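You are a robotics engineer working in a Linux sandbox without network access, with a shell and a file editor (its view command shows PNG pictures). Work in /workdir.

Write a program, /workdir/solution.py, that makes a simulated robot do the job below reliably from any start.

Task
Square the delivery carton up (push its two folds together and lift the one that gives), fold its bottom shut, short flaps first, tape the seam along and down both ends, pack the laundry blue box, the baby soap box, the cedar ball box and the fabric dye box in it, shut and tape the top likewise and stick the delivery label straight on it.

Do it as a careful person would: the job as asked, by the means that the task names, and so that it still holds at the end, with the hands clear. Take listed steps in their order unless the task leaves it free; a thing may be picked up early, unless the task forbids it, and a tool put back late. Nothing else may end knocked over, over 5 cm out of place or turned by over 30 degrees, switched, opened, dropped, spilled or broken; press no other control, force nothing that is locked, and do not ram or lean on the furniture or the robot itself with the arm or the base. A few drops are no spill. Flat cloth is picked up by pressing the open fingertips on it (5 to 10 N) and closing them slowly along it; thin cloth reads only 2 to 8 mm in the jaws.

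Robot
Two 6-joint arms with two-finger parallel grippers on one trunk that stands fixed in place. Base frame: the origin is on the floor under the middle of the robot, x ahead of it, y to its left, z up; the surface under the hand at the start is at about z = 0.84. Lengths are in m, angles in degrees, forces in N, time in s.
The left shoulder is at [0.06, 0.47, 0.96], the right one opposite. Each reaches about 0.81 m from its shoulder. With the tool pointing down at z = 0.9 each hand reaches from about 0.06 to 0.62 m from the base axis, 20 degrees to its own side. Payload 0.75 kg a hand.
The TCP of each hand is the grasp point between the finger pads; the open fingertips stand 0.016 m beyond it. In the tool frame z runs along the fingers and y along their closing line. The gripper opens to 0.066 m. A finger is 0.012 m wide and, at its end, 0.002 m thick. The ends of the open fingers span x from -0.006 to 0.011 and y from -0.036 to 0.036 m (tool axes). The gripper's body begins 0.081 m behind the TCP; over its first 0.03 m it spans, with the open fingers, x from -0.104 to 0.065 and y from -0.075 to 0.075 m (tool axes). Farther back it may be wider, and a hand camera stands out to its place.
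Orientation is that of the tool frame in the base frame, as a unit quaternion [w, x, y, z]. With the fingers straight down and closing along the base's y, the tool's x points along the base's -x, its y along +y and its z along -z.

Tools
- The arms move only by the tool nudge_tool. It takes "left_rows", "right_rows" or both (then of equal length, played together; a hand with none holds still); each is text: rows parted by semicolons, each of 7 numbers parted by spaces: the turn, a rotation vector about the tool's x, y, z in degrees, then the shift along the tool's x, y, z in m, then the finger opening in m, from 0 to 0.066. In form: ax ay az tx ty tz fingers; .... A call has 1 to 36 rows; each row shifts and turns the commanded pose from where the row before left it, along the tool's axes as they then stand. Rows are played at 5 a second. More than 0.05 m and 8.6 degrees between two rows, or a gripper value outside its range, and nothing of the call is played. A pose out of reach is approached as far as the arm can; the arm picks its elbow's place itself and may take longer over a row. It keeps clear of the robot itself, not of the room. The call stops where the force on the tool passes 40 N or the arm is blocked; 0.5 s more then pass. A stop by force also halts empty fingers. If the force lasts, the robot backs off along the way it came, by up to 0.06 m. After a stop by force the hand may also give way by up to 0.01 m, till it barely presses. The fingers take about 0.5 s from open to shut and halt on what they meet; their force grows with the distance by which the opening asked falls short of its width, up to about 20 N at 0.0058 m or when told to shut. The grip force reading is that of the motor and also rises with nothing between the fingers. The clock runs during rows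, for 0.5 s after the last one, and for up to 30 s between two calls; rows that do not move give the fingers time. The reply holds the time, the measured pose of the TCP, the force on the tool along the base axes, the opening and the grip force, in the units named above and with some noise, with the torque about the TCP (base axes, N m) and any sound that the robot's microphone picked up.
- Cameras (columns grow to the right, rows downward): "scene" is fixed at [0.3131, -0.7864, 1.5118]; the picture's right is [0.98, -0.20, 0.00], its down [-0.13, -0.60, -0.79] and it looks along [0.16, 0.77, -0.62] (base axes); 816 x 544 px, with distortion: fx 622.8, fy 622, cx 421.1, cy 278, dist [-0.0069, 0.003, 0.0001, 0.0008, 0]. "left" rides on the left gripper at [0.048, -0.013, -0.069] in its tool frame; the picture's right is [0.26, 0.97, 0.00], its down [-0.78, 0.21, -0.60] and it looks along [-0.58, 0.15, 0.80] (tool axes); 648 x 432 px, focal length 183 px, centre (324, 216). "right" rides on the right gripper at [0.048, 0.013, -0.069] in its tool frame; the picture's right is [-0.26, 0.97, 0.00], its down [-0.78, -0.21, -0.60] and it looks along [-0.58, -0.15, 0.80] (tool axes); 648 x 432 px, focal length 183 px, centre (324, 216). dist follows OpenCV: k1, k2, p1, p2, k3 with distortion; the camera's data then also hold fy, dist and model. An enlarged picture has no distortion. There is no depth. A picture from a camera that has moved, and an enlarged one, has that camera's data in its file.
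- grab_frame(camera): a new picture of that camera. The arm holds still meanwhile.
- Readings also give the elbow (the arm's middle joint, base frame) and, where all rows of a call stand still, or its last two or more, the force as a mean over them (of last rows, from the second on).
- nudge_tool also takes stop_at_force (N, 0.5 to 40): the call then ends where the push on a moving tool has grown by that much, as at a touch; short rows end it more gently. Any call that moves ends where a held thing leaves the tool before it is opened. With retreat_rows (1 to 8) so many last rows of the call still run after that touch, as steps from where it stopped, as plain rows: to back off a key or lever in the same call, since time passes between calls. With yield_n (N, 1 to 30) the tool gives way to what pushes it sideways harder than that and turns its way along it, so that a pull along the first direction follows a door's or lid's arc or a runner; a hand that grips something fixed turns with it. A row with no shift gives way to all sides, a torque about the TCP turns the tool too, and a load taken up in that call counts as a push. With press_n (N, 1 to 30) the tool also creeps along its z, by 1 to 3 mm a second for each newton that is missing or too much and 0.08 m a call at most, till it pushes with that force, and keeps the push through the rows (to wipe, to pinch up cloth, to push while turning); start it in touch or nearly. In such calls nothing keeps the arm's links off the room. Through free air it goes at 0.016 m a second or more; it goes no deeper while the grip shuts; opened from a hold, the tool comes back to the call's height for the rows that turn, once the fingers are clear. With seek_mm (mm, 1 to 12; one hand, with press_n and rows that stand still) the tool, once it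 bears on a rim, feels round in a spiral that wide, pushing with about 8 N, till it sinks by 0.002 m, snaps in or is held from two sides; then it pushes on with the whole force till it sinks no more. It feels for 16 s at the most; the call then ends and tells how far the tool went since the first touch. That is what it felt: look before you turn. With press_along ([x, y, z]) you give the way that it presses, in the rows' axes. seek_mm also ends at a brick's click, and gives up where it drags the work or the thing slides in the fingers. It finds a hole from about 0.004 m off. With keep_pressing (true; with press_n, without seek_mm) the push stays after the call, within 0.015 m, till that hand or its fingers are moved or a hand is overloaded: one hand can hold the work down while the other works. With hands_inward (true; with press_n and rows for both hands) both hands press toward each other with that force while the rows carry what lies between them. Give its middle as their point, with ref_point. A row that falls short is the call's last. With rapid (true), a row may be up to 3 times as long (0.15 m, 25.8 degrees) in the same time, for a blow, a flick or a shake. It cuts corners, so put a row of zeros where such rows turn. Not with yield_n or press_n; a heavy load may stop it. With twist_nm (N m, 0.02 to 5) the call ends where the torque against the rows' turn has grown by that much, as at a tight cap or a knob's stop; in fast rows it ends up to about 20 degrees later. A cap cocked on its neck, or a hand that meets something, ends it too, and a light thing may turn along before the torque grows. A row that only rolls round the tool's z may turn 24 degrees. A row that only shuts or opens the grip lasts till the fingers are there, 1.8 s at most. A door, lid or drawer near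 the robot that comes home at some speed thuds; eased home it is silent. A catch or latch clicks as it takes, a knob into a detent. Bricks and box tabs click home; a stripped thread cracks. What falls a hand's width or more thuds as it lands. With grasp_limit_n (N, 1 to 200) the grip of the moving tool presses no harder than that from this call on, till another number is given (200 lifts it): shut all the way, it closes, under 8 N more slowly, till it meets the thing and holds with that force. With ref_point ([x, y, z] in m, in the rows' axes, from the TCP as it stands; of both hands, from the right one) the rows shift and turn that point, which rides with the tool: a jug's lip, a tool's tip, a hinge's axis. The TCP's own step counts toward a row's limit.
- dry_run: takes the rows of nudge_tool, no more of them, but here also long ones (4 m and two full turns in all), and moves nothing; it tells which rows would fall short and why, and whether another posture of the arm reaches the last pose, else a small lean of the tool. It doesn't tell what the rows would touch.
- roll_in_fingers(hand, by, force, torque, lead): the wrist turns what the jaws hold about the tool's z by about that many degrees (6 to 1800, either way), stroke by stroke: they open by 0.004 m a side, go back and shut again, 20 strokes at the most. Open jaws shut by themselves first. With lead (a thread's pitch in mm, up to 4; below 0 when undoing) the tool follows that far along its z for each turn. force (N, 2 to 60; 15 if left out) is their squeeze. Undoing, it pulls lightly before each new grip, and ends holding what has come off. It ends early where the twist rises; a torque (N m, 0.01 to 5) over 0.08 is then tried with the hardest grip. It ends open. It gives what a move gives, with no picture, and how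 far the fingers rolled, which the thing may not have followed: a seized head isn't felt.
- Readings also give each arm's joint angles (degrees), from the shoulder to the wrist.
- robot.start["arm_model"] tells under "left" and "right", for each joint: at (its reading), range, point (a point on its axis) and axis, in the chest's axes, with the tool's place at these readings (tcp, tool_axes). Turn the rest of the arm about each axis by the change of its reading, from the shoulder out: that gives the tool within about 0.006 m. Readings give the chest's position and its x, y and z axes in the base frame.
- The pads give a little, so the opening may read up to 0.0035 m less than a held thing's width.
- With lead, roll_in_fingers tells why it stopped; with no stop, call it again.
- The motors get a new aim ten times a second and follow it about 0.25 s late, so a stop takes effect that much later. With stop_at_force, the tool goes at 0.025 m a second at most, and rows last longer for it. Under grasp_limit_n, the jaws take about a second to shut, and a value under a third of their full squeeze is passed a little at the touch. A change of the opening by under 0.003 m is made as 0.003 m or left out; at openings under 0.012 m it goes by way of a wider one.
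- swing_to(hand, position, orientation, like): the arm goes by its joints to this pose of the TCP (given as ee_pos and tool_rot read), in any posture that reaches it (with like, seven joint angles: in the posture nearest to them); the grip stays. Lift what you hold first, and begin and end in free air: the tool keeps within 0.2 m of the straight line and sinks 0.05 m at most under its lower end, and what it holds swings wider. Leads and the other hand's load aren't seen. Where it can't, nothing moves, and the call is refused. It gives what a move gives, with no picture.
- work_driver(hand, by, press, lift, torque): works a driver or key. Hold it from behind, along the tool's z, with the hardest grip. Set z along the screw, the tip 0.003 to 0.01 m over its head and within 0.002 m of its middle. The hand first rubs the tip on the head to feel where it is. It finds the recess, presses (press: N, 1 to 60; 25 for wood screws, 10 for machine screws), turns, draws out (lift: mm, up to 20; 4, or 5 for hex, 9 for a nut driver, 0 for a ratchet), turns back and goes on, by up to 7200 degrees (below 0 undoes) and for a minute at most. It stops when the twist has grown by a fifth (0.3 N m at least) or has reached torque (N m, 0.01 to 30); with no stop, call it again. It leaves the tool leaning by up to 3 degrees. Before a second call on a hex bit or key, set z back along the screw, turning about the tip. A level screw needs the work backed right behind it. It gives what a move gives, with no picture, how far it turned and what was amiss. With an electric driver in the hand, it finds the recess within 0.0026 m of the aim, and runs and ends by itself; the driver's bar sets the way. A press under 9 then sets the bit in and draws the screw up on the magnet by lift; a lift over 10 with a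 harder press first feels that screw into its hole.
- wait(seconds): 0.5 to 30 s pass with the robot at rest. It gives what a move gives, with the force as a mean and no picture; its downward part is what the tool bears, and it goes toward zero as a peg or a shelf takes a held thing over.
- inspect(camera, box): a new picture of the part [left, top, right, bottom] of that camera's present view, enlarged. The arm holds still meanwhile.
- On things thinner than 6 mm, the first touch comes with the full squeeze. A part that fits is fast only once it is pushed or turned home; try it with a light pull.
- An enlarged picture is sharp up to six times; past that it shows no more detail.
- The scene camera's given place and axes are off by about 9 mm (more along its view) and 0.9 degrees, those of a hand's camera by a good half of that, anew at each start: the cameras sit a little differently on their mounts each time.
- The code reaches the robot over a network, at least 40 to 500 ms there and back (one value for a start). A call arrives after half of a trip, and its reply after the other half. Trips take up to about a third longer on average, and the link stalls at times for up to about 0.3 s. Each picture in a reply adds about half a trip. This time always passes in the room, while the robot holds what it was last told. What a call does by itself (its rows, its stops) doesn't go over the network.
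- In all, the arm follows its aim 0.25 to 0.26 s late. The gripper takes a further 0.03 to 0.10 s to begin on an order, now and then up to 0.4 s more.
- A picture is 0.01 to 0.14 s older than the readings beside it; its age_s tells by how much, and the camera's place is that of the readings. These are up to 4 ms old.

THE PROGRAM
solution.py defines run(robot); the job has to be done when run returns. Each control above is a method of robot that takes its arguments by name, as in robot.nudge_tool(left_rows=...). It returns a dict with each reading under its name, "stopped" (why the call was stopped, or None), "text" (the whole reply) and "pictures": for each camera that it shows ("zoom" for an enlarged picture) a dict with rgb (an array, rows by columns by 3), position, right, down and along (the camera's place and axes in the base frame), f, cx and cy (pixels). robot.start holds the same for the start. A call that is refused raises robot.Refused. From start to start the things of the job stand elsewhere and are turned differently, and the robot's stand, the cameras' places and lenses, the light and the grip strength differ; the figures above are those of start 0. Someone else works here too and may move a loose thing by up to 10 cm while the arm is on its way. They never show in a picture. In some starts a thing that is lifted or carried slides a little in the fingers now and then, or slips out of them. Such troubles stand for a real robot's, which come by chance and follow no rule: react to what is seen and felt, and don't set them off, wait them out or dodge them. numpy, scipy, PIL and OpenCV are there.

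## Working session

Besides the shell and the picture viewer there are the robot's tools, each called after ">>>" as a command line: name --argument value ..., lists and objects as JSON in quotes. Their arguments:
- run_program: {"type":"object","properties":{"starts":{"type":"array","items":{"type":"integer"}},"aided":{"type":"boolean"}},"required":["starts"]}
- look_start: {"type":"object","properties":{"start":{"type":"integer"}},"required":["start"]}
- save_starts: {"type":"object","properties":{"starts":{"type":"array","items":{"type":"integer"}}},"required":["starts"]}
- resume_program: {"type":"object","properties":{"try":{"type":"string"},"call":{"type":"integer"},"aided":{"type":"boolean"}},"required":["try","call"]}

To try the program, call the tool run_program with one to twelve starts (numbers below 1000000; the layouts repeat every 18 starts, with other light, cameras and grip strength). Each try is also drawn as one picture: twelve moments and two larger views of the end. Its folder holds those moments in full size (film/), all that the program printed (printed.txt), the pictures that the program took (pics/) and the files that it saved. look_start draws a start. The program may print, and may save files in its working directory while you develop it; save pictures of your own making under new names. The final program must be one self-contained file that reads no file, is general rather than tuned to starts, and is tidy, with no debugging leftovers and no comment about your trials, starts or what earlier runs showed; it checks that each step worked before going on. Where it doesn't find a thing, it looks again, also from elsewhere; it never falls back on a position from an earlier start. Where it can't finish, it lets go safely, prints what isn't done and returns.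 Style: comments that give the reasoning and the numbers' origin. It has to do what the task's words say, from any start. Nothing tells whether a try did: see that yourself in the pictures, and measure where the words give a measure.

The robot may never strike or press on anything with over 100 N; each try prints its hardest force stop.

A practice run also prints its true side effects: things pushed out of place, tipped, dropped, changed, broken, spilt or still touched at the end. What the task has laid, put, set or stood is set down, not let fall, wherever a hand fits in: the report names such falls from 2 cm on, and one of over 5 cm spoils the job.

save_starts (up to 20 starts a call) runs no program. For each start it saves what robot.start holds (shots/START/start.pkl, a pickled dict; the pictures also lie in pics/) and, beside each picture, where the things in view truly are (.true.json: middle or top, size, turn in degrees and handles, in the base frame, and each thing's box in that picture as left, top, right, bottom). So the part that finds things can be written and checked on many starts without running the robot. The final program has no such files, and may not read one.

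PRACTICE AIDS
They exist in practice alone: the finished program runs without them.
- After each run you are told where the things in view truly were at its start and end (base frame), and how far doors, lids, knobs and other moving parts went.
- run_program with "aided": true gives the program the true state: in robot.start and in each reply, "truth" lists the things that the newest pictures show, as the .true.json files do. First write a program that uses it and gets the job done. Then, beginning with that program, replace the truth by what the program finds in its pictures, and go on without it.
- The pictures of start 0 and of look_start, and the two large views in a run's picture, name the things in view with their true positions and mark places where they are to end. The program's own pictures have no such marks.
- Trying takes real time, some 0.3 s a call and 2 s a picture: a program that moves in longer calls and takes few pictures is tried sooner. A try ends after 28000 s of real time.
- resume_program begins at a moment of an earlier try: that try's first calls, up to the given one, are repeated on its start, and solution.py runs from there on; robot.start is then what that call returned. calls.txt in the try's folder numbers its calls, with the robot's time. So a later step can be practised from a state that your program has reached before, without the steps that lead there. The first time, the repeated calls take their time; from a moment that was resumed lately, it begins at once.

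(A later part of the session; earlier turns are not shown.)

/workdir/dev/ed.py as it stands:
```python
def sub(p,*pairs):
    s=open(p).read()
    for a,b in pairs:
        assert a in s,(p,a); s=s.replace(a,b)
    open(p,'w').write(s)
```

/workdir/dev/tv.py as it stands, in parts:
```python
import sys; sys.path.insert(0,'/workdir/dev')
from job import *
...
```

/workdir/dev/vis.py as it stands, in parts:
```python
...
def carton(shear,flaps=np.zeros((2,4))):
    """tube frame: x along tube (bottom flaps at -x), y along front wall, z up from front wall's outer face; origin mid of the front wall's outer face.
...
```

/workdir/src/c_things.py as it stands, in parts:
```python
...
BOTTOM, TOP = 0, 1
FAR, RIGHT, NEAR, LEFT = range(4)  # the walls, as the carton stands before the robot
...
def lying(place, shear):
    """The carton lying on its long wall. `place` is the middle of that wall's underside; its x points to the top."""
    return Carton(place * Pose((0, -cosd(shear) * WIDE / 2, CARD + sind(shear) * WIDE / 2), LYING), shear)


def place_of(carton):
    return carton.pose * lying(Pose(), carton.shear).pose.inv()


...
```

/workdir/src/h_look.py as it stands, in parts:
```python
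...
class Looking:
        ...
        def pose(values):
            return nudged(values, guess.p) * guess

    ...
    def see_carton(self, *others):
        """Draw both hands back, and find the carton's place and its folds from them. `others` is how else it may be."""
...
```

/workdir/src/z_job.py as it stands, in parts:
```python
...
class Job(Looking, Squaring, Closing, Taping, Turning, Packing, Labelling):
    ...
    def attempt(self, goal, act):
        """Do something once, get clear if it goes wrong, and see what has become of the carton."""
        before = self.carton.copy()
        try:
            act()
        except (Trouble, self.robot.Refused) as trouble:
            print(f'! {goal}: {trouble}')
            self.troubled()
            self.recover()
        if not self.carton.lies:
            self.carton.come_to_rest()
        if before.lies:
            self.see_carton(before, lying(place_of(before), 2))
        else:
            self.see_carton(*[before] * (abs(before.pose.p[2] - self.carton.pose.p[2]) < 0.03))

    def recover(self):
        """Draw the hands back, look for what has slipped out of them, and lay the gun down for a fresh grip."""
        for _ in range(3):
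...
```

```bash
cd /workdir/dev; cat > /tmp/e6.py <<'EOF'
import sys; sys.path.insert(0,'/workdir/dev')
from ed import sub
sub('/workdir/src/z_job.py',
("""        if before.lies:
            self.see_carton(before, lying(place_of(before), 2))
        else:
            self.see_carton(*[before] * (abs(before.pose.p[2] - self.carton.pose.p[2]) < 0.03))
""","""        if before.lies:
            self.see_carton(before, lying(place_of(before), 2))
        elif before.flaps[BOTTOM, NEAR] == self.carton.flaps[BOTTOM, NEAR]:
            self.see_carton(before)
        else:
            self.see_carton()  # its outline does not tell which end is up
"""))
EOF
python3 /tmp/e6.py; ls ../runs/119_start1002/pics | head -20; ls ../runs/119_start1002/pics | wc -l; cat rec.py | cut -c1-200; python3 - <<'EOF'
import cv2,glob,numpy as np
F=sorted(glob.glob('/workdir/runs/119_start1002/pics/*.png'))
print([f.split('/')[-1] for f in F][:30])
I=[cv2.resize(cv2.imread(f),(408,272)) for f in F[:16]]
cv2.imwrite('/tmp/m.png',np.vstack([np.hstack(I[i:i+4]) for i in range(0,16,4)]))
EOF
```

```text
000_left.json
000_left.png
000_right.json
000_right.png
000_scene.json
000_scene.png
003_left.json
003_left.png
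007_right.json
007_right.png
008_scene.json
008_scene.png
011_scene.json
011_scene.png
013_left.json
013_left.png
015_left.json
015_left.png
018_left.json
018_left.png
138
"""dev: keeps the raw pictures with the views so that they can be pickled small"""
from h import *
import e_see,io
_init=View.__init__
def _i(s,picture,rig,camera): _init(s,picture,rig,camera); s.png=cv2.imencode('.png',picture['rgb'])[1]; s.truth=dict(truth(rig)); s.camera=camera
View.__init__=_i
def _get(s):
    d=dict(vars(s)); d['gain']=np.float32(s.rig.tints[s.camera]); del d['raw'],d['rgb']; return d
def _set(s,d):
    vars(s).update(d); s.raw=cv2.GaussianBlur(cv2.imdecode(s.png,1).astype(np.float32),(0,0),.7); s.rgb=(s.raw*(s.gain if s.gain.max()>.1 else 1)).astype(np.float32)
View.__getstate__=_get; View.__setstate__=_set
def dump(obj,path,rig):
    r=rig.reply; rig.reply={'truth':r.get('truth')}; _P(open(path,'wb')).dump(obj); rig.reply=r
def undump(path,robot=None): return type('U',(pickle.Unpickler,),{'persistent_load':lambda s,k:robot})(open(path,'rb')).load()
import h; _P=h._P
_take=Rig.take
def _t(s,reply):
    if reply.get('text') and hasattr(s.robot,'_n'):
        x=reply['text']; open('texts.txt','a').write(f'#{s.robot._n} '+' | '.join(l for l in x.split('\n') if not re.match(r'(left|right)_(tool_rot|torque|elbow|grip)|chest',l))[:1500]+'\n')
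    return _take(s,reply)
Rig.take=_t
_take2=Rig.take
def _t2(s,reply):
    r=_take2(s,reply)
    if reply.get('text') and hasattr(s.robot,'_n'):
        j=getattr(s,'job',None); c=j and j.carton
        row=dict(n=s.robot._n,t=reply.get('t'),truth=truth(s),heard=heard(s),stop=reply.get('stopped'),arms=[(a.pose.p,a.pose.R,a.goal and a.goal.p,a.goal and a.goal.R,a.opening,a.force,a.q) for a in 
                 carton=c and (c.pose.p,c.pose.R,c.shear,c.flaps.copy()),gun=j and j.gun.holder and (j.gun.in_hand.p,j.gun.in_hand.R))
        pickle.dump(row,open('trace.pkl','ab'))
    return r
Rig.take=_t2
['000_left.png', '000_right.png', '000_scene.png', '003_left.png', '007_right.png', '008_scene.png', '011_scene.png', '013_left.png', '015_left.png', '018_left.png', '020_left.png', '022_left.png', '025_left.png', '027_left.png', '029_left.png', '032_left.png', '035_right.png', '038_right.png', '040_right.png', '042_right.png', '045_right.png', '047_right.png', '050_right.png', '052_right.png', '054_right.png', '058_left.png', '060_right.png', '061_scene.png', '065_scene.png', '067_left.png']
```

View /tmp/m.png

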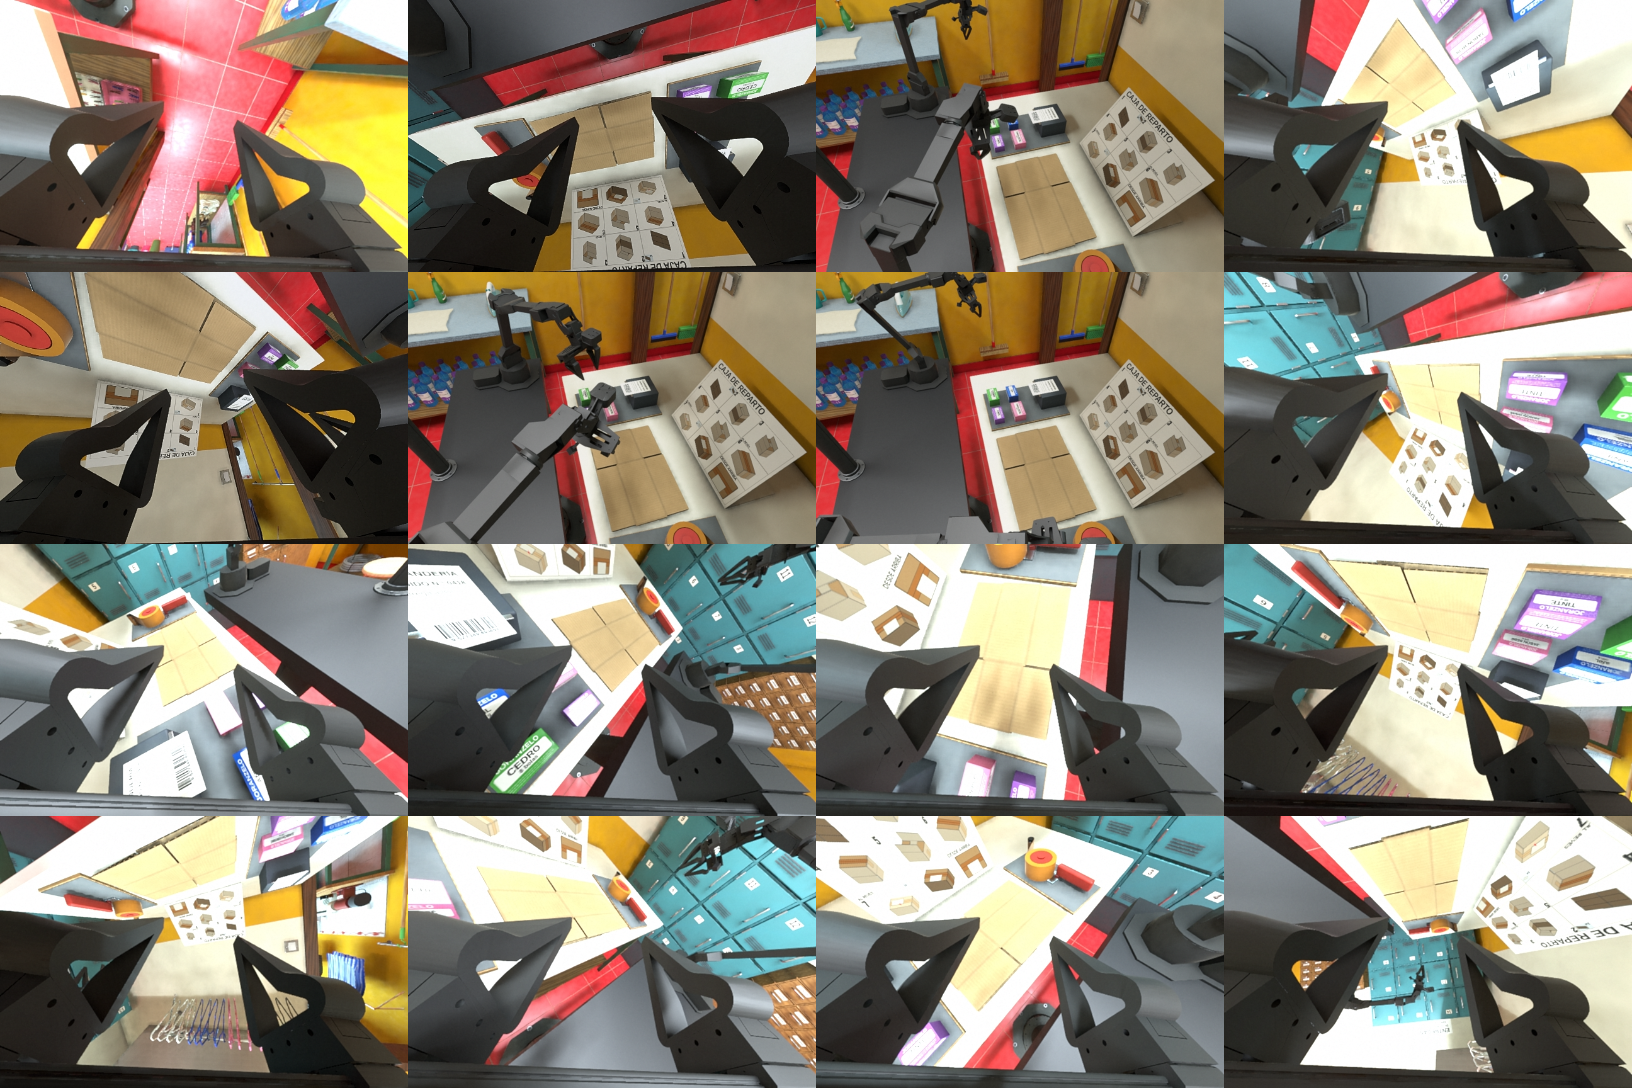

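>>> save_starts --starts '[100,101,102,103,104,105,106,107,108,109,110,111,112,113,114,115,116,117,118,119]'

```text
shots/100: start.pkl, pics/000_scene.true.json, pics/000_right.true.json, pics/000_left.true.json
shots/101: start.pkl, pics/000_scene.true.json, pics/000_right.true.json, pics/000_left.true.json
shots/102: start.pkl, pics/000_scene.true.json, pics/000_right.true.json, pics/000_left.true.json
shots/103: start.pkl, pics/000_scene.true.json, pics/000_right.true.json, pics/000_left.true.json
shots/104: start.pkl, pics/000_scene.true.json, pics/000_right.true.json, pics/000_left.true.json
shots/105: start.pkl, pics/000_scene.true.json, pics/000_right.true.json, pics/000_left.true.json
shots/106: start.pkl, pics/000_scene.true.json, pics/000_right.true.json, pics/000_left.true.json
shots/107: start.pkl, pics/000_scene.true.json, pics/000_right.true.json, pics/000_left.true.json
shots/108: start.pkl, pics/000_scene.true.json, pics/000_right.true.json, pics/000_left.true.json
shots/109: start.pkl, pics/000_scene.true.json, pics/000_right.true.json, pics/000_left.true.json
shots/110: start.pkl, pics/000_scene.true.json, pics/000_right.true.json, pics/000_left.true.json
shots/111: start.pkl, pics/000_scene.true.json, pics/000_right.true.json, pics/000_left.true.json
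shots/112: start.pkl, pics/000_scene.true.json, pics/000_right.true.json, pics/000_left.true.json
shots/113: start.pkl, pics/000_scene.true.json, pics/000_right.true.json, pics/000_left.true.json
shots/114: start.pkl, pics/000_scene.true.json, pics/000_right.true.json, pics/000_left.true.json
shots/115: start.pkl, pics/000_scene.true.json, pics/000_right.true.json, pics/000_left.true.json
shots/116: start.pkl, pics/000_scene.true.json, pics/000_right.true.json, pics/000_left.true.json
shots/117: start.pkl, pics/000_scene.true.json, pics/000_right.true.json, pics/000_left.true.json
shots/118: start.pkl, pics/000_scene.true.json, pics/000_right.true.json, pics/000_left.true.json
shots/119: start.pkl, pics/000_scene.true.json, pics/000_right.true.json, pics/000_left.true.json
```

>>> save_starts --starts '[120,121,122,123,124,125,126,127,128,129,130,131,132,133,134,135,136,137,138,139]'

```text
shots/120: start.pkl, pics/000_scene.true.json, pics/000_right.true.json, pics/000_left.true.json
shots/121: start.pkl, pics/000_scene.true.json, pics/000_right.true.json, pics/000_left.true.json
shots/122: start.pkl, pics/000_scene.true.json, pics/000_right.true.json, pics/000_left.true.json
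shots/123: start.pkl, pics/000_scene.true.json, pics/000_right.true.json, pics/000_left.true.json
shots/124: start.pkl, pics/000_scene.true.json, pics/000_right.true.json, pics/000_left.true.json
shots/125: start.pkl, pics/000_scene.true.json, pics/000_right.true.json, pics/000_left.true.json
shots/126: start.pkl, pics/000_scene.true.json, pics/000_right.true.json, pics/000_left.true.json
shots/127: start.pkl, pics/000_scene.true.json, pics/000_right.true.json, pics/000_left.true.json
shots/128: start.pkl, pics/000_scene.true.json, pics/000_right.true.json, pics/000_left.true.json
shots/129: start.pkl, pics/000_scene.true.json, pics/000_right.true.json, pics/000_left.true.json
shots/130: start.pkl, pics/000_scene.true.json, pics/000_right.true.json, pics/000_left.true.json
shots/131: start.pkl, pics/000_scene.true.json, pics/000_right.true.json, pics/000_left.true.json
shots/132: start.pkl, pics/000_scene.true.json, pics/000_right.true.json, pics/000_left.true.json
shots/133: start.pkl, pics/000_scene.true.json, pics/000_right.true.json, pics/000_left.true.json
shots/134: start.pkl, pics/000_scene.true.json, pics/000_right.true.json, pics/000_left.true.json
shots/135: start.pkl, pics/000_scene.true.json, pics/000_right.true.json, pics/000_left.true.json
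shots/136: start.pkl, pics/000_scene.true.json, pics/000_right.true.json, pics/000_left.true.json
shots/137: start.pkl, pics/000_scene.true.json, pics/000_right.true.json, pics/000_left.true.json
shots/138: start.pkl, pics/000_scene.true.json, pics/000_right.true.json, pics/000_left.true.json
shots/139: start.pkl, pics/000_scene.true.json, pics/000_right.true.json, pics/000_left.true.json
```

>>> save_starts --starts '[140,141,142,143,144,145,146,147,148,149,150,151,152,153,154,155,156,157,158,1002]'

```text
shots/140: start.pkl, pics/000_scene.true.json, pics/000_right.true.json, pics/000_left.true.json
shots/141: start.pkl, pics/000_scene.true.json, pics/000_right.true.json, pics/000_left.true.json
shots/142: start.pkl, pics/000_scene.true.json, pics/000_right.true.json, pics/000_left.true.json
shots/143: start.pkl, pics/000_scene.true.json, pics/000_right.true.json, pics/000_left.true.json
shots/144: start.pkl, pics/000_scene.true.json, pics/000_right.true.json, pics/000_left.true.json
shots/145: start.pkl, pics/000_scene.true.json, pics/000_right.true.json, pics/000_left.true.json
shots/146: start.pkl, pics/000_scene.true.json, pics/000_right.true.json, pics/000_left.true.json
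shots/147: start.pkl, pics/000_scene.true.json, pics/000_right.true.json, pics/000_left.true.json
shots/148: start.pkl, pics/000_scene.true.json, pics/000_right.true.json, pics/000_left.true.json
shots/149: start.pkl, pics/000_scene.true.json, pics/000_right.true.json, pics/000_left.true.json
shots/150: start.pkl, pics/000_scene.true.json, pics/000_right.true.json, pics/000_left.true.json
shots/151: start.pkl, pics/000_scene.true.json, pics/000_right.true.json, pics/000_left.true.json
shots/152: start.pkl, pics/000_scene.true.json, pics/000_right.true.json, pics/000_left.true.json
shots/153: start.pkl, pics/000_scene.true.json, pics/000_right.true.json, pics/000_left.true.json
shots/154: start.pkl, pics/000_scene.true.json, pics/000_right.true.json, pics/000_left.true.json
shots/155: start.pkl, pics/000_scene.true.json, pics/000_right.true.json, pics/000_left.true.json
shots/156: start.pkl, pics/000_scene.true.json, pics/000_right.true.json, pics/000_left.true.json
shots/157: start.pkl, pics/000_scene.true.json, pics/000_right.true.json, pics/000_left.true.json
shots/158: start.pkl, pics/000_scene.true.json, pics/000_right.true.json, pics/000_left.true.json
shots/1002: start.pkl, pics/000_scene.true.json, pics/000_right.true.json, pics/000_left.true.json
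```

```bash
cd /workdir && ls -la src dev && wc -l src/* && cat src/e_see.py
```

```text
dev:
total 988
drwxr-xr-x 4 agent agent   4096 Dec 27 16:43 .
drwxr-xr-x 8 agent agent   4096 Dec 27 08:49 ..
drwxr-xr-x 2 agent agent   4096 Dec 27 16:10 __pycache__
-rw-r--r-- 1 agent agent   4553 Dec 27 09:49 aid.py
-rw-r--r-- 1 agent agent    764 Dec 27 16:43 build.py
-rw-r--r-- 1 agent agent   1145 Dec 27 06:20 cal1.py
-rw-r--r-- 1 agent agent   2535 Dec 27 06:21 cal2.py
-rw-r--r-- 1 agent agent   1382 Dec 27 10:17 cal3.py
-rw-r--r-- 1 agent agent    583 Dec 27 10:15 cal4.py
-rw-r--r-- 1 agent agent   1354 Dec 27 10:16 cal5.py
-rw-r--r-- 1 agent agent   1525 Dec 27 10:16 cal6.py
-rw-r--r-- 1 agent agent    974 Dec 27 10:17 cal7.py
-rw-r--r-- 1 agent agent   1142 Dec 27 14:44 casts.py
-rw-r--r-- 1 agent agent   1094 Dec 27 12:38 drv.py
-rw-r--r-- 1 agent agent   2566 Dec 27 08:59 dry.py
-rw-r--r-- 1 agent agent    133 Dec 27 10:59 ed.py
-rw-r--r-- 1 agent agent   2271 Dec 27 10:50 exp_lip.py
-rw-r--r-- 1 agent agent   4701 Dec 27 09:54 fast.py
-rw-r--r-- 1 agent agent   1058 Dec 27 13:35 gh.py
-rw-r--r-- 1 agent agent  10203 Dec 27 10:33 h.py
-rw-r--r-- 1 agent agent   6454 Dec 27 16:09 job.py
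-rw-r--r-- 1 agent agent    739 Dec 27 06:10 kin.py
-rw-r--r-- 1 agent agent   2105 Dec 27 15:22 lat.py
-rw-r--r-- 1 agent agent   7914 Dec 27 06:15 lib.py
-rw-r--r-- 1 agent agent   1346 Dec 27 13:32 lid.py
-rw-r--r-- 1 agent agent   1049 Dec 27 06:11 mont.py
-rw-r--r-- 1 agent agent 797514 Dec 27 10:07 obs.pkl
-rwxr-xr-x 1 agent agent    172 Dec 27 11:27 p.sh
-rw-r--r-- 1 agent agent   1792 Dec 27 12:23 rec.py
-rw-r--r-- 1 agent agent   1114 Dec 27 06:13 rect.py
-rw-r--r-- 1 agent agent   1718 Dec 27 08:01 search1.py
-rw-r--r-- 1 agent agent   1805 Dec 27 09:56 search2.py
-rw-r--r-- 1 agent agent    992 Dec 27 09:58 search3.py
-rw-r--r-- 1 agent agent    771 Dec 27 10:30 show.py
drwxr-xr-x 2 agent agent   4096 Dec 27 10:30 state
-rw-r--r-- 1 agent agent   1148 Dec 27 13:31 sum.py
-rw-r--r-- 1 agent agent   1000 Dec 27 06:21 sysid.py
-rw-r--r-- 1 agent agent   1105 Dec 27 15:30 t1.py
-rw-r--r-- 1 agent agent   1193 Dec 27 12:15 tapes.py
-rw-r--r-- 1 agent agent   1006 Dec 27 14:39 tints.py
-rw-r--r-- 1 agent agent   1116 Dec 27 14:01 tp.py
-rw-r--r-- 1 agent agent   1522 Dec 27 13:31 tr.py
-rw-r--r-- 1 agent agent    329 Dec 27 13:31 tv.py
-rw-r--r-- 1 agent agent    452 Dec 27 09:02 two.py
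-rw-r--r-- 1 agent agent   1120 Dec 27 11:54 tx.py
-rw-r--r-- 1 agent agent   5866 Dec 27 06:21 vis.py

src:
total 176
drwxr-xr-x 3 agent agent  4096 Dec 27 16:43 .
drwxr-xr-x 8 agent agent  4096 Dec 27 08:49 ..
-rw-r--r-- 1 agent agent   688 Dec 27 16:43 HEAD.txt
drwxr-xr-x 2 agent agent  4096 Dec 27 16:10 __pycache__
-rw-r--r-- 1 agent agent  5011 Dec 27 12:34 a_geom.py
-rw-r--r-- 1 agent agent 19153 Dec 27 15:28 b_arm.py
-rw-r--r-- 1 agent agent  5863 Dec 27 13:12 c_things.py
-rw-r--r-- 1 agent agent  4163 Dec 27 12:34 d_ways.py
-rw-r--r-- 1 agent agent 12204 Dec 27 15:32 e_see.py
-rw-r--r-- 1 agent agent  4417 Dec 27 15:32 f_calibrate.py
-rw-r--r-- 1 agent agent 18126 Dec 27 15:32 h_look.py
-rw-r--r-- 1 agent agent  6394 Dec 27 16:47 l_square.py
-rw-r--r-- 1 agent agent  8905 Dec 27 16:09 m_close.py
-rw-r--r-- 1 agent agent 18993 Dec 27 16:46 n_tape.py
-rw-r--r-- 1 agent agent  5342 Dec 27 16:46 o_turn.py
-rw-r--r-- 1 agent agent 10525 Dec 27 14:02 p_pack.py
-rw-r--r-- 1 agent agent  3883 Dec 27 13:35 q_label.py
-rw-r--r-- 1 agent agent  8326 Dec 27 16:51 z_job.py
      9 src/HEAD.txt
      0 src/__pycache__
    176 src/a_geom.py
    362 src/b_arm.py
    116 src/c_things.py
     77 src/d_ways.py
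    212 src/e_see.py
     87 src/f_calibrate.py
    306 src/h_look.py
    107 src/l_square.py
    158 src/m_close.py
    344 src/n_tape.py
     92 src/o_turn.py
    198 src/p_pack.py
     77 src/q_label.py
    160 src/z_job.py
   2481 totalwc: src/__pycache__: Is a directory
```

```bash
cd /workdir && cat src/f_calibrate.py && cat dev/build.py && cat dev/drv.py
```

```text
from e_see import *
# ---------------------------------------------------------------- calibration


def on_table(values, height=TABLE):
    return Pose((values[0], values[1], height), rot_z(values[2]))


def flat_blocks(values):
    return lying(on_table(values), 2).blocks()


def tint_of(views, place):
    """The gains for red, green and blue that take a camera's cast out, judged by the flat carton at that place."""
    points = place([(x, y, 0.01) for x in np.linspace(-0.1, 0.1, 9) for y in np.linspace(-0.23, 0.08, 13)])
    found = np.log(np.concatenate([view.sample(view.pixels(points), view.raw)[view.sees(points)] for view in views]) + 4)
    cast = np.median(found - found[:, 1:2], 0) - CARD_TINT if len(found) > 15 else 0 * X
    return np.exp(-np.clip(cast, -0.3, 0.3))


def calibrate(rig, views, place):
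    """Find what the joints' readings lack and how the cameras sit, from the outline of the flat carton.

    `place` is roughly where that lies. Returns it better, and for each view the share of the outline that agrees."""
    # Per arm: the joints' zeros are off by about 2 degrees, the camera by half of the scene camera's stated 9 mm and
    # 0.9 degrees, and the foot by a few millimetres and tenths of a degree.
    spread = np.r_[np.tile([2.0] * 6 + [4.0] * 3 + [0.6] * 3 + [2.5] * 3 + [0.25] * 2, 2), [9.0] * 3, [0.9] * 3, 0.03, 0.03, 5]
    prior = values = np.r_[np.zeros(40), place]

    def settings(values):
        found = {None: (values[34:40],)}
        for arm, own in zip(rig.arms, (values[:17], values[17:34])):
            found[arm] = own[6:12], own[:6], nudged(np.r_[own[12:], 0], arm.shoulder) * arm.drawn
        return found

    def adopt(values):
        rig.mount = values[34:40]
        for arm in rig.arms:
            arm.mount, arm.error, arm.base = settings(values)[arm]
        for camera in rig.tints:
            rig.tints[camera] = tint_of([view for view in views if view.camera == camera], on_table(values[40:]))
        for view in views:
            view.update()

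    adopt(values)
    for reach in (None, 20, 10, 5, 3):
        blocks, outlines = flat_blocks(values[40:]), []
        for view in views:
            # At first a camera may be off by so much that the outline has to be searched for.
            seen = blocks if reach else sweep_for([view], blocks, ['card'], 0.064, (-8, -4, 0, 4, 8))[0](blocks)
            outlines.append(Outline(view, seen, step=0.012).match(['card', 'dark'], reach or 12))

        def misses(values):
            blocks, found = flat_blocks(values[40:]), settings(values)
            return np.concatenate([line.misses(line.on(blocks), line.view.placed(*found[line.view.arm]))
                                   for line in outlines])

        values = solve(misses, values, spread, prior, max(0.5, (reach or 36) / 6))
        adopt(values)
    blocks = flat_blocks(values[40:])
    return values[40:], [(np.abs(line.misses(line.on(blocks))) < 1.3).sum() / max(len(line.at), 25) for line in outlines]


def calibration_postures(arm, target, blocks, count=9):
    """Postures as unlike each other as can be from which the hand's camera sees the target, in a handy order."""
    random, found = np.random.default_rng(0), []
    for _ in range(8000):
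        R = aim(random.uniform(-130, 130), random.uniform(10, 100), random.choice([0, 0, 90, -90, 180]) + random.uniform(-30, 30))
        # A camera has a free view along the fingers and a little toward the camera block.
        sight = R @ unit(vec(-0.3, 0, 1) + random.uniform(-0.25, 0.25, 3))
        pose = Pose(target - sight * random.uniform(0.17, 0.4), R)
        if (len(found) < 200 and sight[2] < -0.5 and TABLE + 0.15 < pose.p[2] < TABLE + 0.33
                and arm.stretch(pose) < REACH - 0.01):
            found += [q for q in arm.postures(pose, 20) if 15 < q[4] < 100 and abs(q[3]) < 120
                      and gap_to(arm, q, blocks) > 0.04]
    if len(found) < 2 * count:
        raise Trouble(f'the {arm.name} hand cannot get a view of the carton')
    scaled = np.array(found) * vec(2, 2, 2, 0.7, 1, 0.7)
    apart = np.linalg.norm(scaled[:, None] - scaled, axis=2)
    chosen = [0]
    while len(chosen) < count:
        chosen.append(apart[:, chosen].min(1).argmax())
    way = [arm.q]
    while chosen:
        chosen.sort(key=lambda index: -np.abs(found[index] - way[-1]).max())
        way.append(found[chosen.pop()])
    return way[1:]
"""python3 dev/build.py: src/*.py without the dev hooks -> solution.py"""
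import glob,re,subprocess
text=open('/workdir/src/HEAD.txt').read()
for f in sorted(glob.glob('/workdir/src/*.py')):
    t=re.sub(r'\Afrom \w+ import \*\n','\n\n',open(f).read()); text+=t
text=re.sub(r"\n    def (seen|seen_carton|troubled)\(self.*\n        pass\n",'',text)
text=re.sub(r"^ +(self\.(note|log|seen|seen_carton|troubled)\(|print\(f?'(refused|calibrated|tape'|packed|label skew|! \{goal\}: not yet)).*\n",'',text,flags=re.M)
text=text.replace("'! ","'")
open('/workdir/solution.py','w').write(text)
compile(text,'solution.py','exec')
print(len(text.splitlines()),'lines;',sum(len(l)>120 for l in text.splitlines()),'over 120'); print(*re.findall(r'.*print\(.*',text),sep='\n')
"""python3 dev/drv.py STEP [LAST] [RUN] [k=v...]: writes solution.py that resumes before STEP of the newest run that has it; prints the resume arguments"""
import sys,glob,os,re
A=[a for a in sys.argv[1:] if '=' not in a]; kw=''.join(', '+a for a in sys.argv[1:] if '=' in a)
step=A[0]; last=next((a for a in A[1:] if not a[0].isdigit()),'end'); run=next((a for a in A[1:] if a[0].isdigit()),'')
src=''
if step!='survey':
    d=os.path.dirname(sorted(glob.glob(f'/workdir/runs/{run}*/before_{step}.pkl'))[-1]); src=os.path.basename(d)
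    txt=open(d+('/log.txt' if os.path.exists(d+'/log.txt') else '/printed.txt')).read(); m=re.search(rf'== {step} call (\d+)',txt) or re.search(r'== finished call (\d+)',txt); ref=txt[:m.start()].count('refused')
    base=re.search(r'#base (\d+)',open(d+'/solution.py').read()); n=int(m[1])-1-ref+(int(base[1]) if base else 0)
    print(f'resume try={src} call={n}')
else: n=0
open('/workdir/solution.py','w').write(f"import sys; sys.path.insert(0,'/workdir/dev')  #base {n}\nfrom job import *\ndef run(robot): go(robot,{step!r},{last!r},src={src!r}{kw})\n")
```

```bash
cd /workdir && cat src/e_see.py && cat src/c_things.py
```

```text
from d_ways import *
# ---------------------------------------------------------------- pictures

# Colours as log(red/green) and log(blue/green), measured in pictures: the ends of the stretch that each takes up from
# light to shade, and how far it scatters. Then its least and most brightness; the table's white reads 180 to 255.
COLOURS = {
    'card': ((0.11, -0.22), (0.2, -0.33), 0.085, 22, 240),
    'tan': ((0.12, -0.25), (0.12, -0.25), 0.14, 60, 240),  # card, before a camera's cast is known
    'tape': ((0.29, -0.47), (0.43, -0.95), 0.12, 20, 240),
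    'red': ((0.55, 0.02), (1.25, -0.12), 0.17, 20, 240),
    'blue': ((-0.33, 0.45), (-0.9, 0.85), 0.17, 20, 240),
    'pink': ((0.22, 0.16), (0.7, 0.42), 0.1, 30, 255),
    'green': ((-0.3, -0.25), (-0.8, -0.8), 0.15, 20, 240),
    'purple': ((0.17, 0.38), (0.45, 0.85), 0.12, 20, 255),
    'grey': ((-0.1, 0.09), (-0.12, 0.13), 0.075, 40, 150),
    'white': ((-0.02, 0.01), (-0.02, 0.02), 0.09, 140, 300),
    'dark': ((0, 0), (0, 0), 1.0, 1, 70),
}
CARD_TINT = vec(0.125, 0, -0.24)  # how card reads in a camera without a cast


def likeness(rgb, names):
    """From 0 to 1: how much colours look like one of those named."""
    log = np.log(rgb + 4)
    chroma, bright = log[..., ::2] - log[..., 1:2], rgb.mean(-1)
    best = 0
    for name in names:
        start, end, scatter, darkest, brightest = COLOURS[name]
        way = vec(*end) - start
        off = chroma - start
        off = off - np.clip(off @ way / (way @ way + 1e-9), 0, 1)[..., None] * way
        lit = np.clip((bright / darkest - 0.8) / 0.3, 0, 1) * np.clip((1.1 - bright / brightest) / 0.2, 0, 1)
        best = np.maximum(best, lit / (1 + ((off * off).sum(-1) / scatter ** 2) ** 2))
    return best


def nudged(change, about):
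    """The small motion given as a shift in mm and a turn in degrees about a point."""
    return Pose(change[:3] / 1000).turned(change[3:], about + change[:3] / 1000) if change.any() else Pose()


class View:
    """A picture, where its camera truly was, and what of the robot stood in its way."""

    def __init__(self, picture, rig, camera):
        self.camera, self.arm = camera, {arm.name: arm for arm in rig.arms}.get(camera)
        self.rig, self.states = rig, {arm: (arm.read, arm.opening) for arm in rig.arms}
        self.told = Pose(picture['position'], np.column_stack([picture[key] for key in ('right', 'down', 'along')]))
        if self.arm:
            self.told = self.arm.forward(self.arm.read, self.arm.drawn).inv() * self.told
        self.focal = vec(picture['f'], picture.get('fy', picture['f']))
        self.centre, self.lens = vec(picture['cx'], picture['cy']) - 0.5, picture.get('dist')
        self.raw = cv2.GaussianBlur(picture['rgb'].astype(np.float32), (0, 0), 0.7)
        self.size = vec(*self.raw.shape[1::-1])
        self.update()

    def placed(self, mount, error=None, base=None):
        """The camera's pose, if it sits off by `mount`, its arm's readings lack `error` and the arm stands at `base`."""
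        pose = nudged(mount, self.told.p) * self.told
        return self.arm.forward(self.states[self.arm][0] + error, base) * pose if self.arm else pose

    def update(self):
        """Work out colours, pose and hidden parts from the calibration as it now stands."""
        gains = np.float32(self.rig.tints[self.camera])
        self.rgb = np.minimum(self.raw * gains, 255 * gains.min())  # what is overexposed stays white
        self.pose = self.placed(self.arm.mount, self.arm.error) if self.arm else self.placed(self.rig.mount)
        self.hidden = np.concatenate([arm.solid(read + arm.error, opening)[-6 if arm is self.arm else 0:]
                                      for arm, (read, opening) in self.states.items()])

    def pixels(self, points, pose=None):
        pose = pose or self.pose
        seen = (points - pose.p) @ pose.R
        flat = seen[..., :2] / np.maximum(seen[..., 2:], 1e-3)
        if self.lens is not None:
            (k1, k2, p1, p2, k3), r = self.lens, np.minimum((flat * flat).sum(-1, keepdims=True), 2)
            flat = flat * (1 + r * (k1 + r * (k2 + r * k3)) + 2 * (flat @ vec(p2, p1))[..., None]) + r * vec(p2, p1)
        return self.centre + self.focal * flat

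    def inside(self, pixels):
        return ((pixels > 3) & (pixels < self.size - 4)).all(-1)

    def sees(self, points, blocks=()):
        hidden = np.concatenate([self.hidden, blocks]) if len(blocks) else self.hidden
        return self.inside(self.pixels(points)) & ~ray_hits(self.pose.p, points, hidden, 0.99)

    def sample(self, pixels, image=None):
        flat = pixels.reshape(-1, pixels.shape[-2], 2).astype(np.float32)
        values = cv2.remap(self.rgb if image is None else image, flat, None, cv2.INTER_LINEAR, borderMode=cv2.BORDER_REPLICATE)
        return values.reshape(pixels.shape[:-1] + values.shape[2:])


class Outline:
    """Points along the outline of some blocks as a camera sees it, each with the way out of it in the picture."""

    def __init__(self, view, blocks, others=(), step=0.008):
        ends = np.array([(8 * i + a, 8 * i + b) for i in range(len(blocks)) for a, b in EDGES])
        corners = blocks.reshape(-1, 3)
        counts = (np.linalg.norm(corners[ends[:, 0]] - corners[ends[:, 1]], axis=1) / step + 0.3).astype(int)
        self.ends = np.repeat(ends, counts, 0)
        self.share = np.concatenate([(np.arange(n) + 0.5) / n for n in counts if n])[:, None]
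        points, along = self.on(blocks), corners[self.ends[:, 1]] - corners[self.ends[:, 0]]
        eye = view.pose.p
        out = np.cross(along, points - eye)
        out /= np.linalg.norm(out, axis=1, keepdims=True) + 1e-12
        inward = ray_hits(eye, points + out * 0.0003, blocks)
        keep = inward != ray_hits(eye, points - out * 0.0003, blocks)
        out[inward] *= -1
        keep[keep] = ~ray_hits(eye, (points + out * 0.006)[keep], blocks)
        # Edges that are seen end on, or one behind the other, must not count many times over.
        first = np.unique(view.pixels(points[keep]) // 2.5, axis=0, return_index=True)[1]
        keep[keep] = np.isin(np.arange(keep.sum()), first)
        self.whole = keep.sum()
        for margin in (-0.003, 0.003):
            keep[keep] = view.sees((points + out * margin)[keep], others)
        self.view, self.ends, self.share, self.points, self.out = view, self.ends[keep], self.share[keep], points[keep], out[keep]
        at = view.pixels(self.points)
        normal = (view.pixels(self.points + along[keep] * 0.001) - at)[:, ::-1] * (1, -1)
        normal /= np.linalg.norm(normal, axis=1, keepdims=True) + 1e-12
        across = ((view.pixels(self.points + self.out * 0.001) - at) * normal).sum(1)
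        self.at, self.normal, self.scale = at, normal * np.sign(across)[:, None], np.abs(across) + 1e-3  # px a mm

    def on(self, blocks):
        corners = blocks.reshape(-1, 3)
        return corners[self.ends[:, 0]] * (1 - self.share) + corners[self.ends[:, 1]] * self.share

    def match(self, colours, reach):
        """Look up to `reach` mm across the outline for where the colour ends. Sets `edge` and `found`."""
        if not len(self.at):
            self.edge, self.found = self.at, np.zeros(0, bool)
            return self
        limit = np.clip(reach * self.scale, 2, 40)[:, None]
        steps = np.arange(-math.ceil(limit.max()) - 4, math.ceil(limit.max()) + 4.1, 0.5)
        line = self.at[:, None] + self.normal[:, None] * steps[:, None]
        rgb = sum(self.view.sample(line + (self.normal[:, ::-1] * (k, -k))[:, None]) for k in (-1.5, 0, 1.5)) / 3
        like = gaussian_filter1d(likeness(rgb, colours), 1.5, axis=1)
        drop = like[:, 4:-12] - like[:, 12:-4]
        best = (drop * (1 - 0.3 * np.abs(steps[8:-8]) / limit) * (np.abs(steps[8:-8]) <= limit)).argmax(1)
        rows = np.arange(len(best))
        # The edge itself is where the colour is halfway between those on either side.
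        near = rgb[rows[:, None], best[:, None] + np.arange(3, 14)]
        change = near[:, :2].mean(1) - near[:, -2:].mean(1)
        share = ((near - near[:, -2:].mean(1)[:, None]) * change[:, None]).sum(2) / ((change ** 2).sum(1)[:, None] + 1e-9)
        offset = steps[best + 8] - 2.75 + 0.5 * np.clip(share, 0, 1).sum(1)
        self.edge, self.found = self.at + self.normal * offset[:, None], drop[rows, best] > 0.4
        return self

    def misses(self, points, pose=None):
        """How many pixels the found edges lie outside these points."""
        return ((self.edge - self.view.pixels(points, pose)) * self.normal).sum(1)[self.found]


def solve(misses, values, spread, prior, tolerance):
    """Least squares that outliers pull little at. `misses` gives pixels; `spread` is how sure the prior is."""
    for _ in range(3):
        now = misses(values)
        slopes = np.array([(misses(values + step) - now) * 100 for step in np.diag(spread / 100)]).T
        # Neighbouring points of an outline err alike, so each counts as if it were good to 1.5 px only.
        weight = 1 / (1 + (now / tolerance) ** 2) / max(1.5, tolerance) ** 2
        firmness = slopes.T * weight @ slopes + np.eye(len(values))
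        values = values - spread * np.linalg.solve(firmness, slopes.T @ (weight * now) + (values - prior) / spread)
    return values


def fit(views, shape, prior, spread, colours, others=(), reaches=(14, 8, 4, 3), step=0.008):
    """Find the values for which the blocks `shape(values)` have the outline that the views show.

    Returns them, and the share of the visible outline that lies on an edge of the right colour."""
    count = len(prior)
    # Each camera may still be a little off: by 1 mm on a hand, and by 2.5 mm over the scene.
    spread = np.r_[spread, np.repeat([0.001 if view.arm else 0.0025 for view in views], 3)]
    prior = values = np.r_[prior, np.zeros(3 * len(views))]
    for reach in reaches:
        blocks = shape(values[:count])
        outlines = [Outline(view, blocks, others, step).match(colours, reach) for view in views]

        def misses(values):
            blocks = shape(values[:count])
            return np.concatenate([outline.misses(outline.on(blocks) + shift)
                                   for outline, shift in zip(outlines, values[count:].reshape(-1, 3))])

        values = solve(misses, values, spread, prior, max(0.6, reach / 6))
    return values[:count], (np.abs(misses(values)) < 1.3).sum() / max(sum(len(o.at) for o in outlines), 25)


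def sweep_for(views, blocks, colours, reach, turns, others=(), step=0.008):
    """For each turn, the motion on the table that brings the blocks' outline best onto their colour; best first."""
    middle = blocks.mean((0, 1))
    line = np.arange(-round(reach / step), round(reach / step) + 1) * step
    shifts = np.array([(x, y, 0) for x in line for y in line])
    maps = [cv2.GaussianBlur(likeness(view.rgb, colours).astype(np.float32), (0, 0), 1.5) for view in views]
    found = []
    for angle in turns:
        motion, score = Pose().turned(angle * Z, middle), -0.1 * np.linalg.norm(shifts, axis=1)
        for view, image in zip(views, maps):
            outline = Outline(view, motion(blocks), others, step * 2)
            for side in (-1, 1) if len(outline.at) > 3 else ():
                at = view.pixels(outline.points + side * outline.out * step * 0.8 + shifts[:, None])
                score = score - side * (view.sample(at, image) * view.inside(at)).sum(1) / outline.whole
        found.append((score.max(), motion + shifts[score.argmax()]))
    return [motion for _, motion in sorted(found, key=lambda pair: -pair[0])]


def spot(views, colours, corner, far_corner, height, size):
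    """Where, at that height between two corners, a patch of about that size has most of the colours."""
    xs, ys = (np.arange(a, b, 0.008) for a, b in zip(corner, far_corner))
    points = np.array([(x, y, height) for x in xs for y in ys])
    total, count = 0, 1.0
    for view in views:
        seen = view.sees(points)
        total, count = total + seen * likeness(view.sample(view.pixels(points)), colours), count + seen
    score = cv2.blur((total / count).reshape(len(xs), len(ys)), (round(size / 0.008),) * 2)
    return points[score.argmax()]
from b_arm import *
# ---------------------------------------------------------------- the things

TABLE = 0.84
CARD = 0.0035
LONG, WIDE, FLAP = 0.22, 0.15, 0.076  # the carton inside, and the length of its flaps
HINGE = (0.0505, 0.0467)  # the long and the short flaps' creases, from the middle of the walls
END, SIDE, LID = LONG / 2 + CARD, WIDE / 2 + CARD, HINGE[0] + CARD / 2  # half the shut carton's outside
BOTTOM, TOP = 0, 1
FAR, RIGHT, NEAR, LEFT = range(4)  # the walls, as the carton stands before the robot


class Carton:
    """Four walls and eight flaps. Its axes: x along the seam, z from bottom to top, from the middle of the walls.

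    Walls count round from the one that starts on the table. `shear` is 2 degrees flat and 90 square;
    a flap is at 0 in line with its wall and at 90 shut."""

    name, colours, holder = 'carton', ['card', 'tape'], None

    def __init__(self, pose, shear=2.0, flaps=None):
        self.pose, self.shear = pose, shear
        self.flaps = np.zeros((2, 4)) if flaps is None else np.array(flaps, float)

    def walls(self):
        """Per wall: the middle of its card, its direction, its outward normal and its length."""
        side = vec(-cosd(self.shear), sind(self.shear), 0) * WIDE
        corners = [LONG / 2 * X - side / 2, -LONG / 2 * X - side / 2, -LONG / 2 * X + side / 2, LONG / 2 * X + side / 2]
        for a, b in zip(corners, corners[1:] + corners[:1]):
            along = unit(b - a)
            out = vec(-along[1], along[0], 0)
            yield (a + b) / 2 + out * CARD / 2, along, out, norm(b - a)

    def blocks(self):
        """Per wall three blocks: the wall, its bottom flap and its top flap."""
        parts = []
        for i, (middle, along, out, length) in enumerate(self.walls()):
            parts.append(block(middle, (length, CARD, 2 * HINGE[i % 2]), np.column_stack([along, out, Z])))
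            for end, up in ((BOTTOM, -Z), (TOP, Z)):
                c, s = cosd(self.flaps[end, i]), sind(self.flaps[end, i])
                parts.append(block(middle + up * HINGE[i % 2] + (up * c - out * s) * FLAP / 2,
                                   (length - 2 * CARD, CARD, FLAP),
                                   np.column_stack([along, out * c + up * s, up * c - out * s])))
        return self.pose(np.array(parts))

    def flap(self, wall, angle):
        """The axes of an upper flap at that angle: along its crease, out to its edge, out of its outer face."""
        middle, along, out, _ = list(self.walls())[wall]
        c, s = cosd(angle), sind(angle)
        return self.pose * Pose(middle + Z * HINGE[wall % 2], np.column_stack([along, Z * c - out * s, out * c + Z * s]))

    def copy(self):
        return Carton(self.pose, self.shear, self.flaps)

    def come_to_rest(self):
        """Stand level on the table again, after a hand has tipped it."""
        self.pose = Pose(self.pose.p, rot_z(self.seam))
        self.pose += Z * (TABLE - self.blocks()[..., 2].min())

    def touch(self, wall, angle, along, radius, R, opening, face=1):
        """The tool's pose with the fingers just touching an upper flap, on its outer (1) or inner (-1) face."""
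        flap = self.flap(wall, angle)
        pose = tip(flap((along, radius, 0)), R)
        points = (flap.inv() * pose)(finger_points(opening, 5))
        over = (np.abs(points[:, 0]) < (LONG, WIDE)[wall % 2] / 2 - CARD) & (np.abs(points[:, 1] - FLAP / 2) < FLAP / 2)
        return pose + flap.R[:, 2] * face * (CARD / 2 - (points[over, 2] * face).min())

    @property
    def lies(self):
        return abs(self.pose.R[2, 2]) < 0.5

    @property
    def seam(self):
        return heading(self.pose.R[:, 0])


LYING = np.column_stack([Y, Z, X])  # the lying carton's axes in those of its place


def lying(place, shear):
    """The carton lying on its long wall. `place` is the middle of that wall's underside; its x points to the top."""
    return Carton(place * Pose((0, -cosd(shear) * WIDE / 2, CARD + sind(shear) * WIDE / 2), LYING), shear)


def place_of(carton):
    return carton.pose * lying(Pose(), carton.shear).pose.inv()


# The tape gun's axes: x from the handle to the nose, y toward the roll, from the middle of its outline.
ROLLER, ROLLER_RADIUS = vec(0.141, -0.0495, 0), 0.0125
ROLL, ROLL_RADIUS = vec(0.035, 0.0085, 0), 0.054
HANDLE = vec(-0.072, -0.0165, 0)  # where it is held
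GUN_BLOCKS = np.array([span((-0.153, -0.02), (-0.028, -0.005), (-0.015, 0.015)),
                       span((-0.019, 0.089), (-0.046, 0.063), (-0.03, 0.03)),
                       span((0.089, 0.154), (-0.062, -0.01), (-0.03, 0.03))])
# What shows red or orange of it: the handle, and the roll as a prism of 20 sides.
GUN_SHAPE = np.array([span((-0.153, -0.029), (-0.0275, -0.0055), (-0.015, 0.015))]
                     + [block(ROLL, (1.99 * ROLL_RADIUS, 0.315 * ROLL_RADIUS, 0.048), rot_z(a)) for a in range(0, 180, 18)])
BOARD = 0.011  # the boards' thickness
LABEL = vec(0.114, 0.076, 0.0004)
FEEDER = vec(0.118, 0.12, 0.075)
GOODS = (('laundry blue box', 'blue', (0.07, 0.042, 0.036)), ('baby soap box', 'pink', (0.08, 0.046, 0.034)),
         ('cedar ball box', 'green', (0.074, 0.044, 0.038)), ('fabric dye box', 'purple', (0.066, 0.04, 0.032)))


class Thing:
    """A rigid thing: a cuboid of that size with x along its length, unless its parts are given."""

    def __init__(self, name, colours, size, parts=None, shape=None, handle=0 * X):
        self.name, self.colours, self.size, self.handle = name, colours, vec(*size), handle
        self.parts = block((0, 0, 0), size)[None] if parts is None else parts
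        self.shape = self.parts if shape is None else shape  # the parts that have its colours
        self.pose = self.holder = self.in_hand = self.pinch = None

    def blocks(self):
        return (self.holder.pose * self.in_hand if self.holder else self.pose)(self.parts)
```

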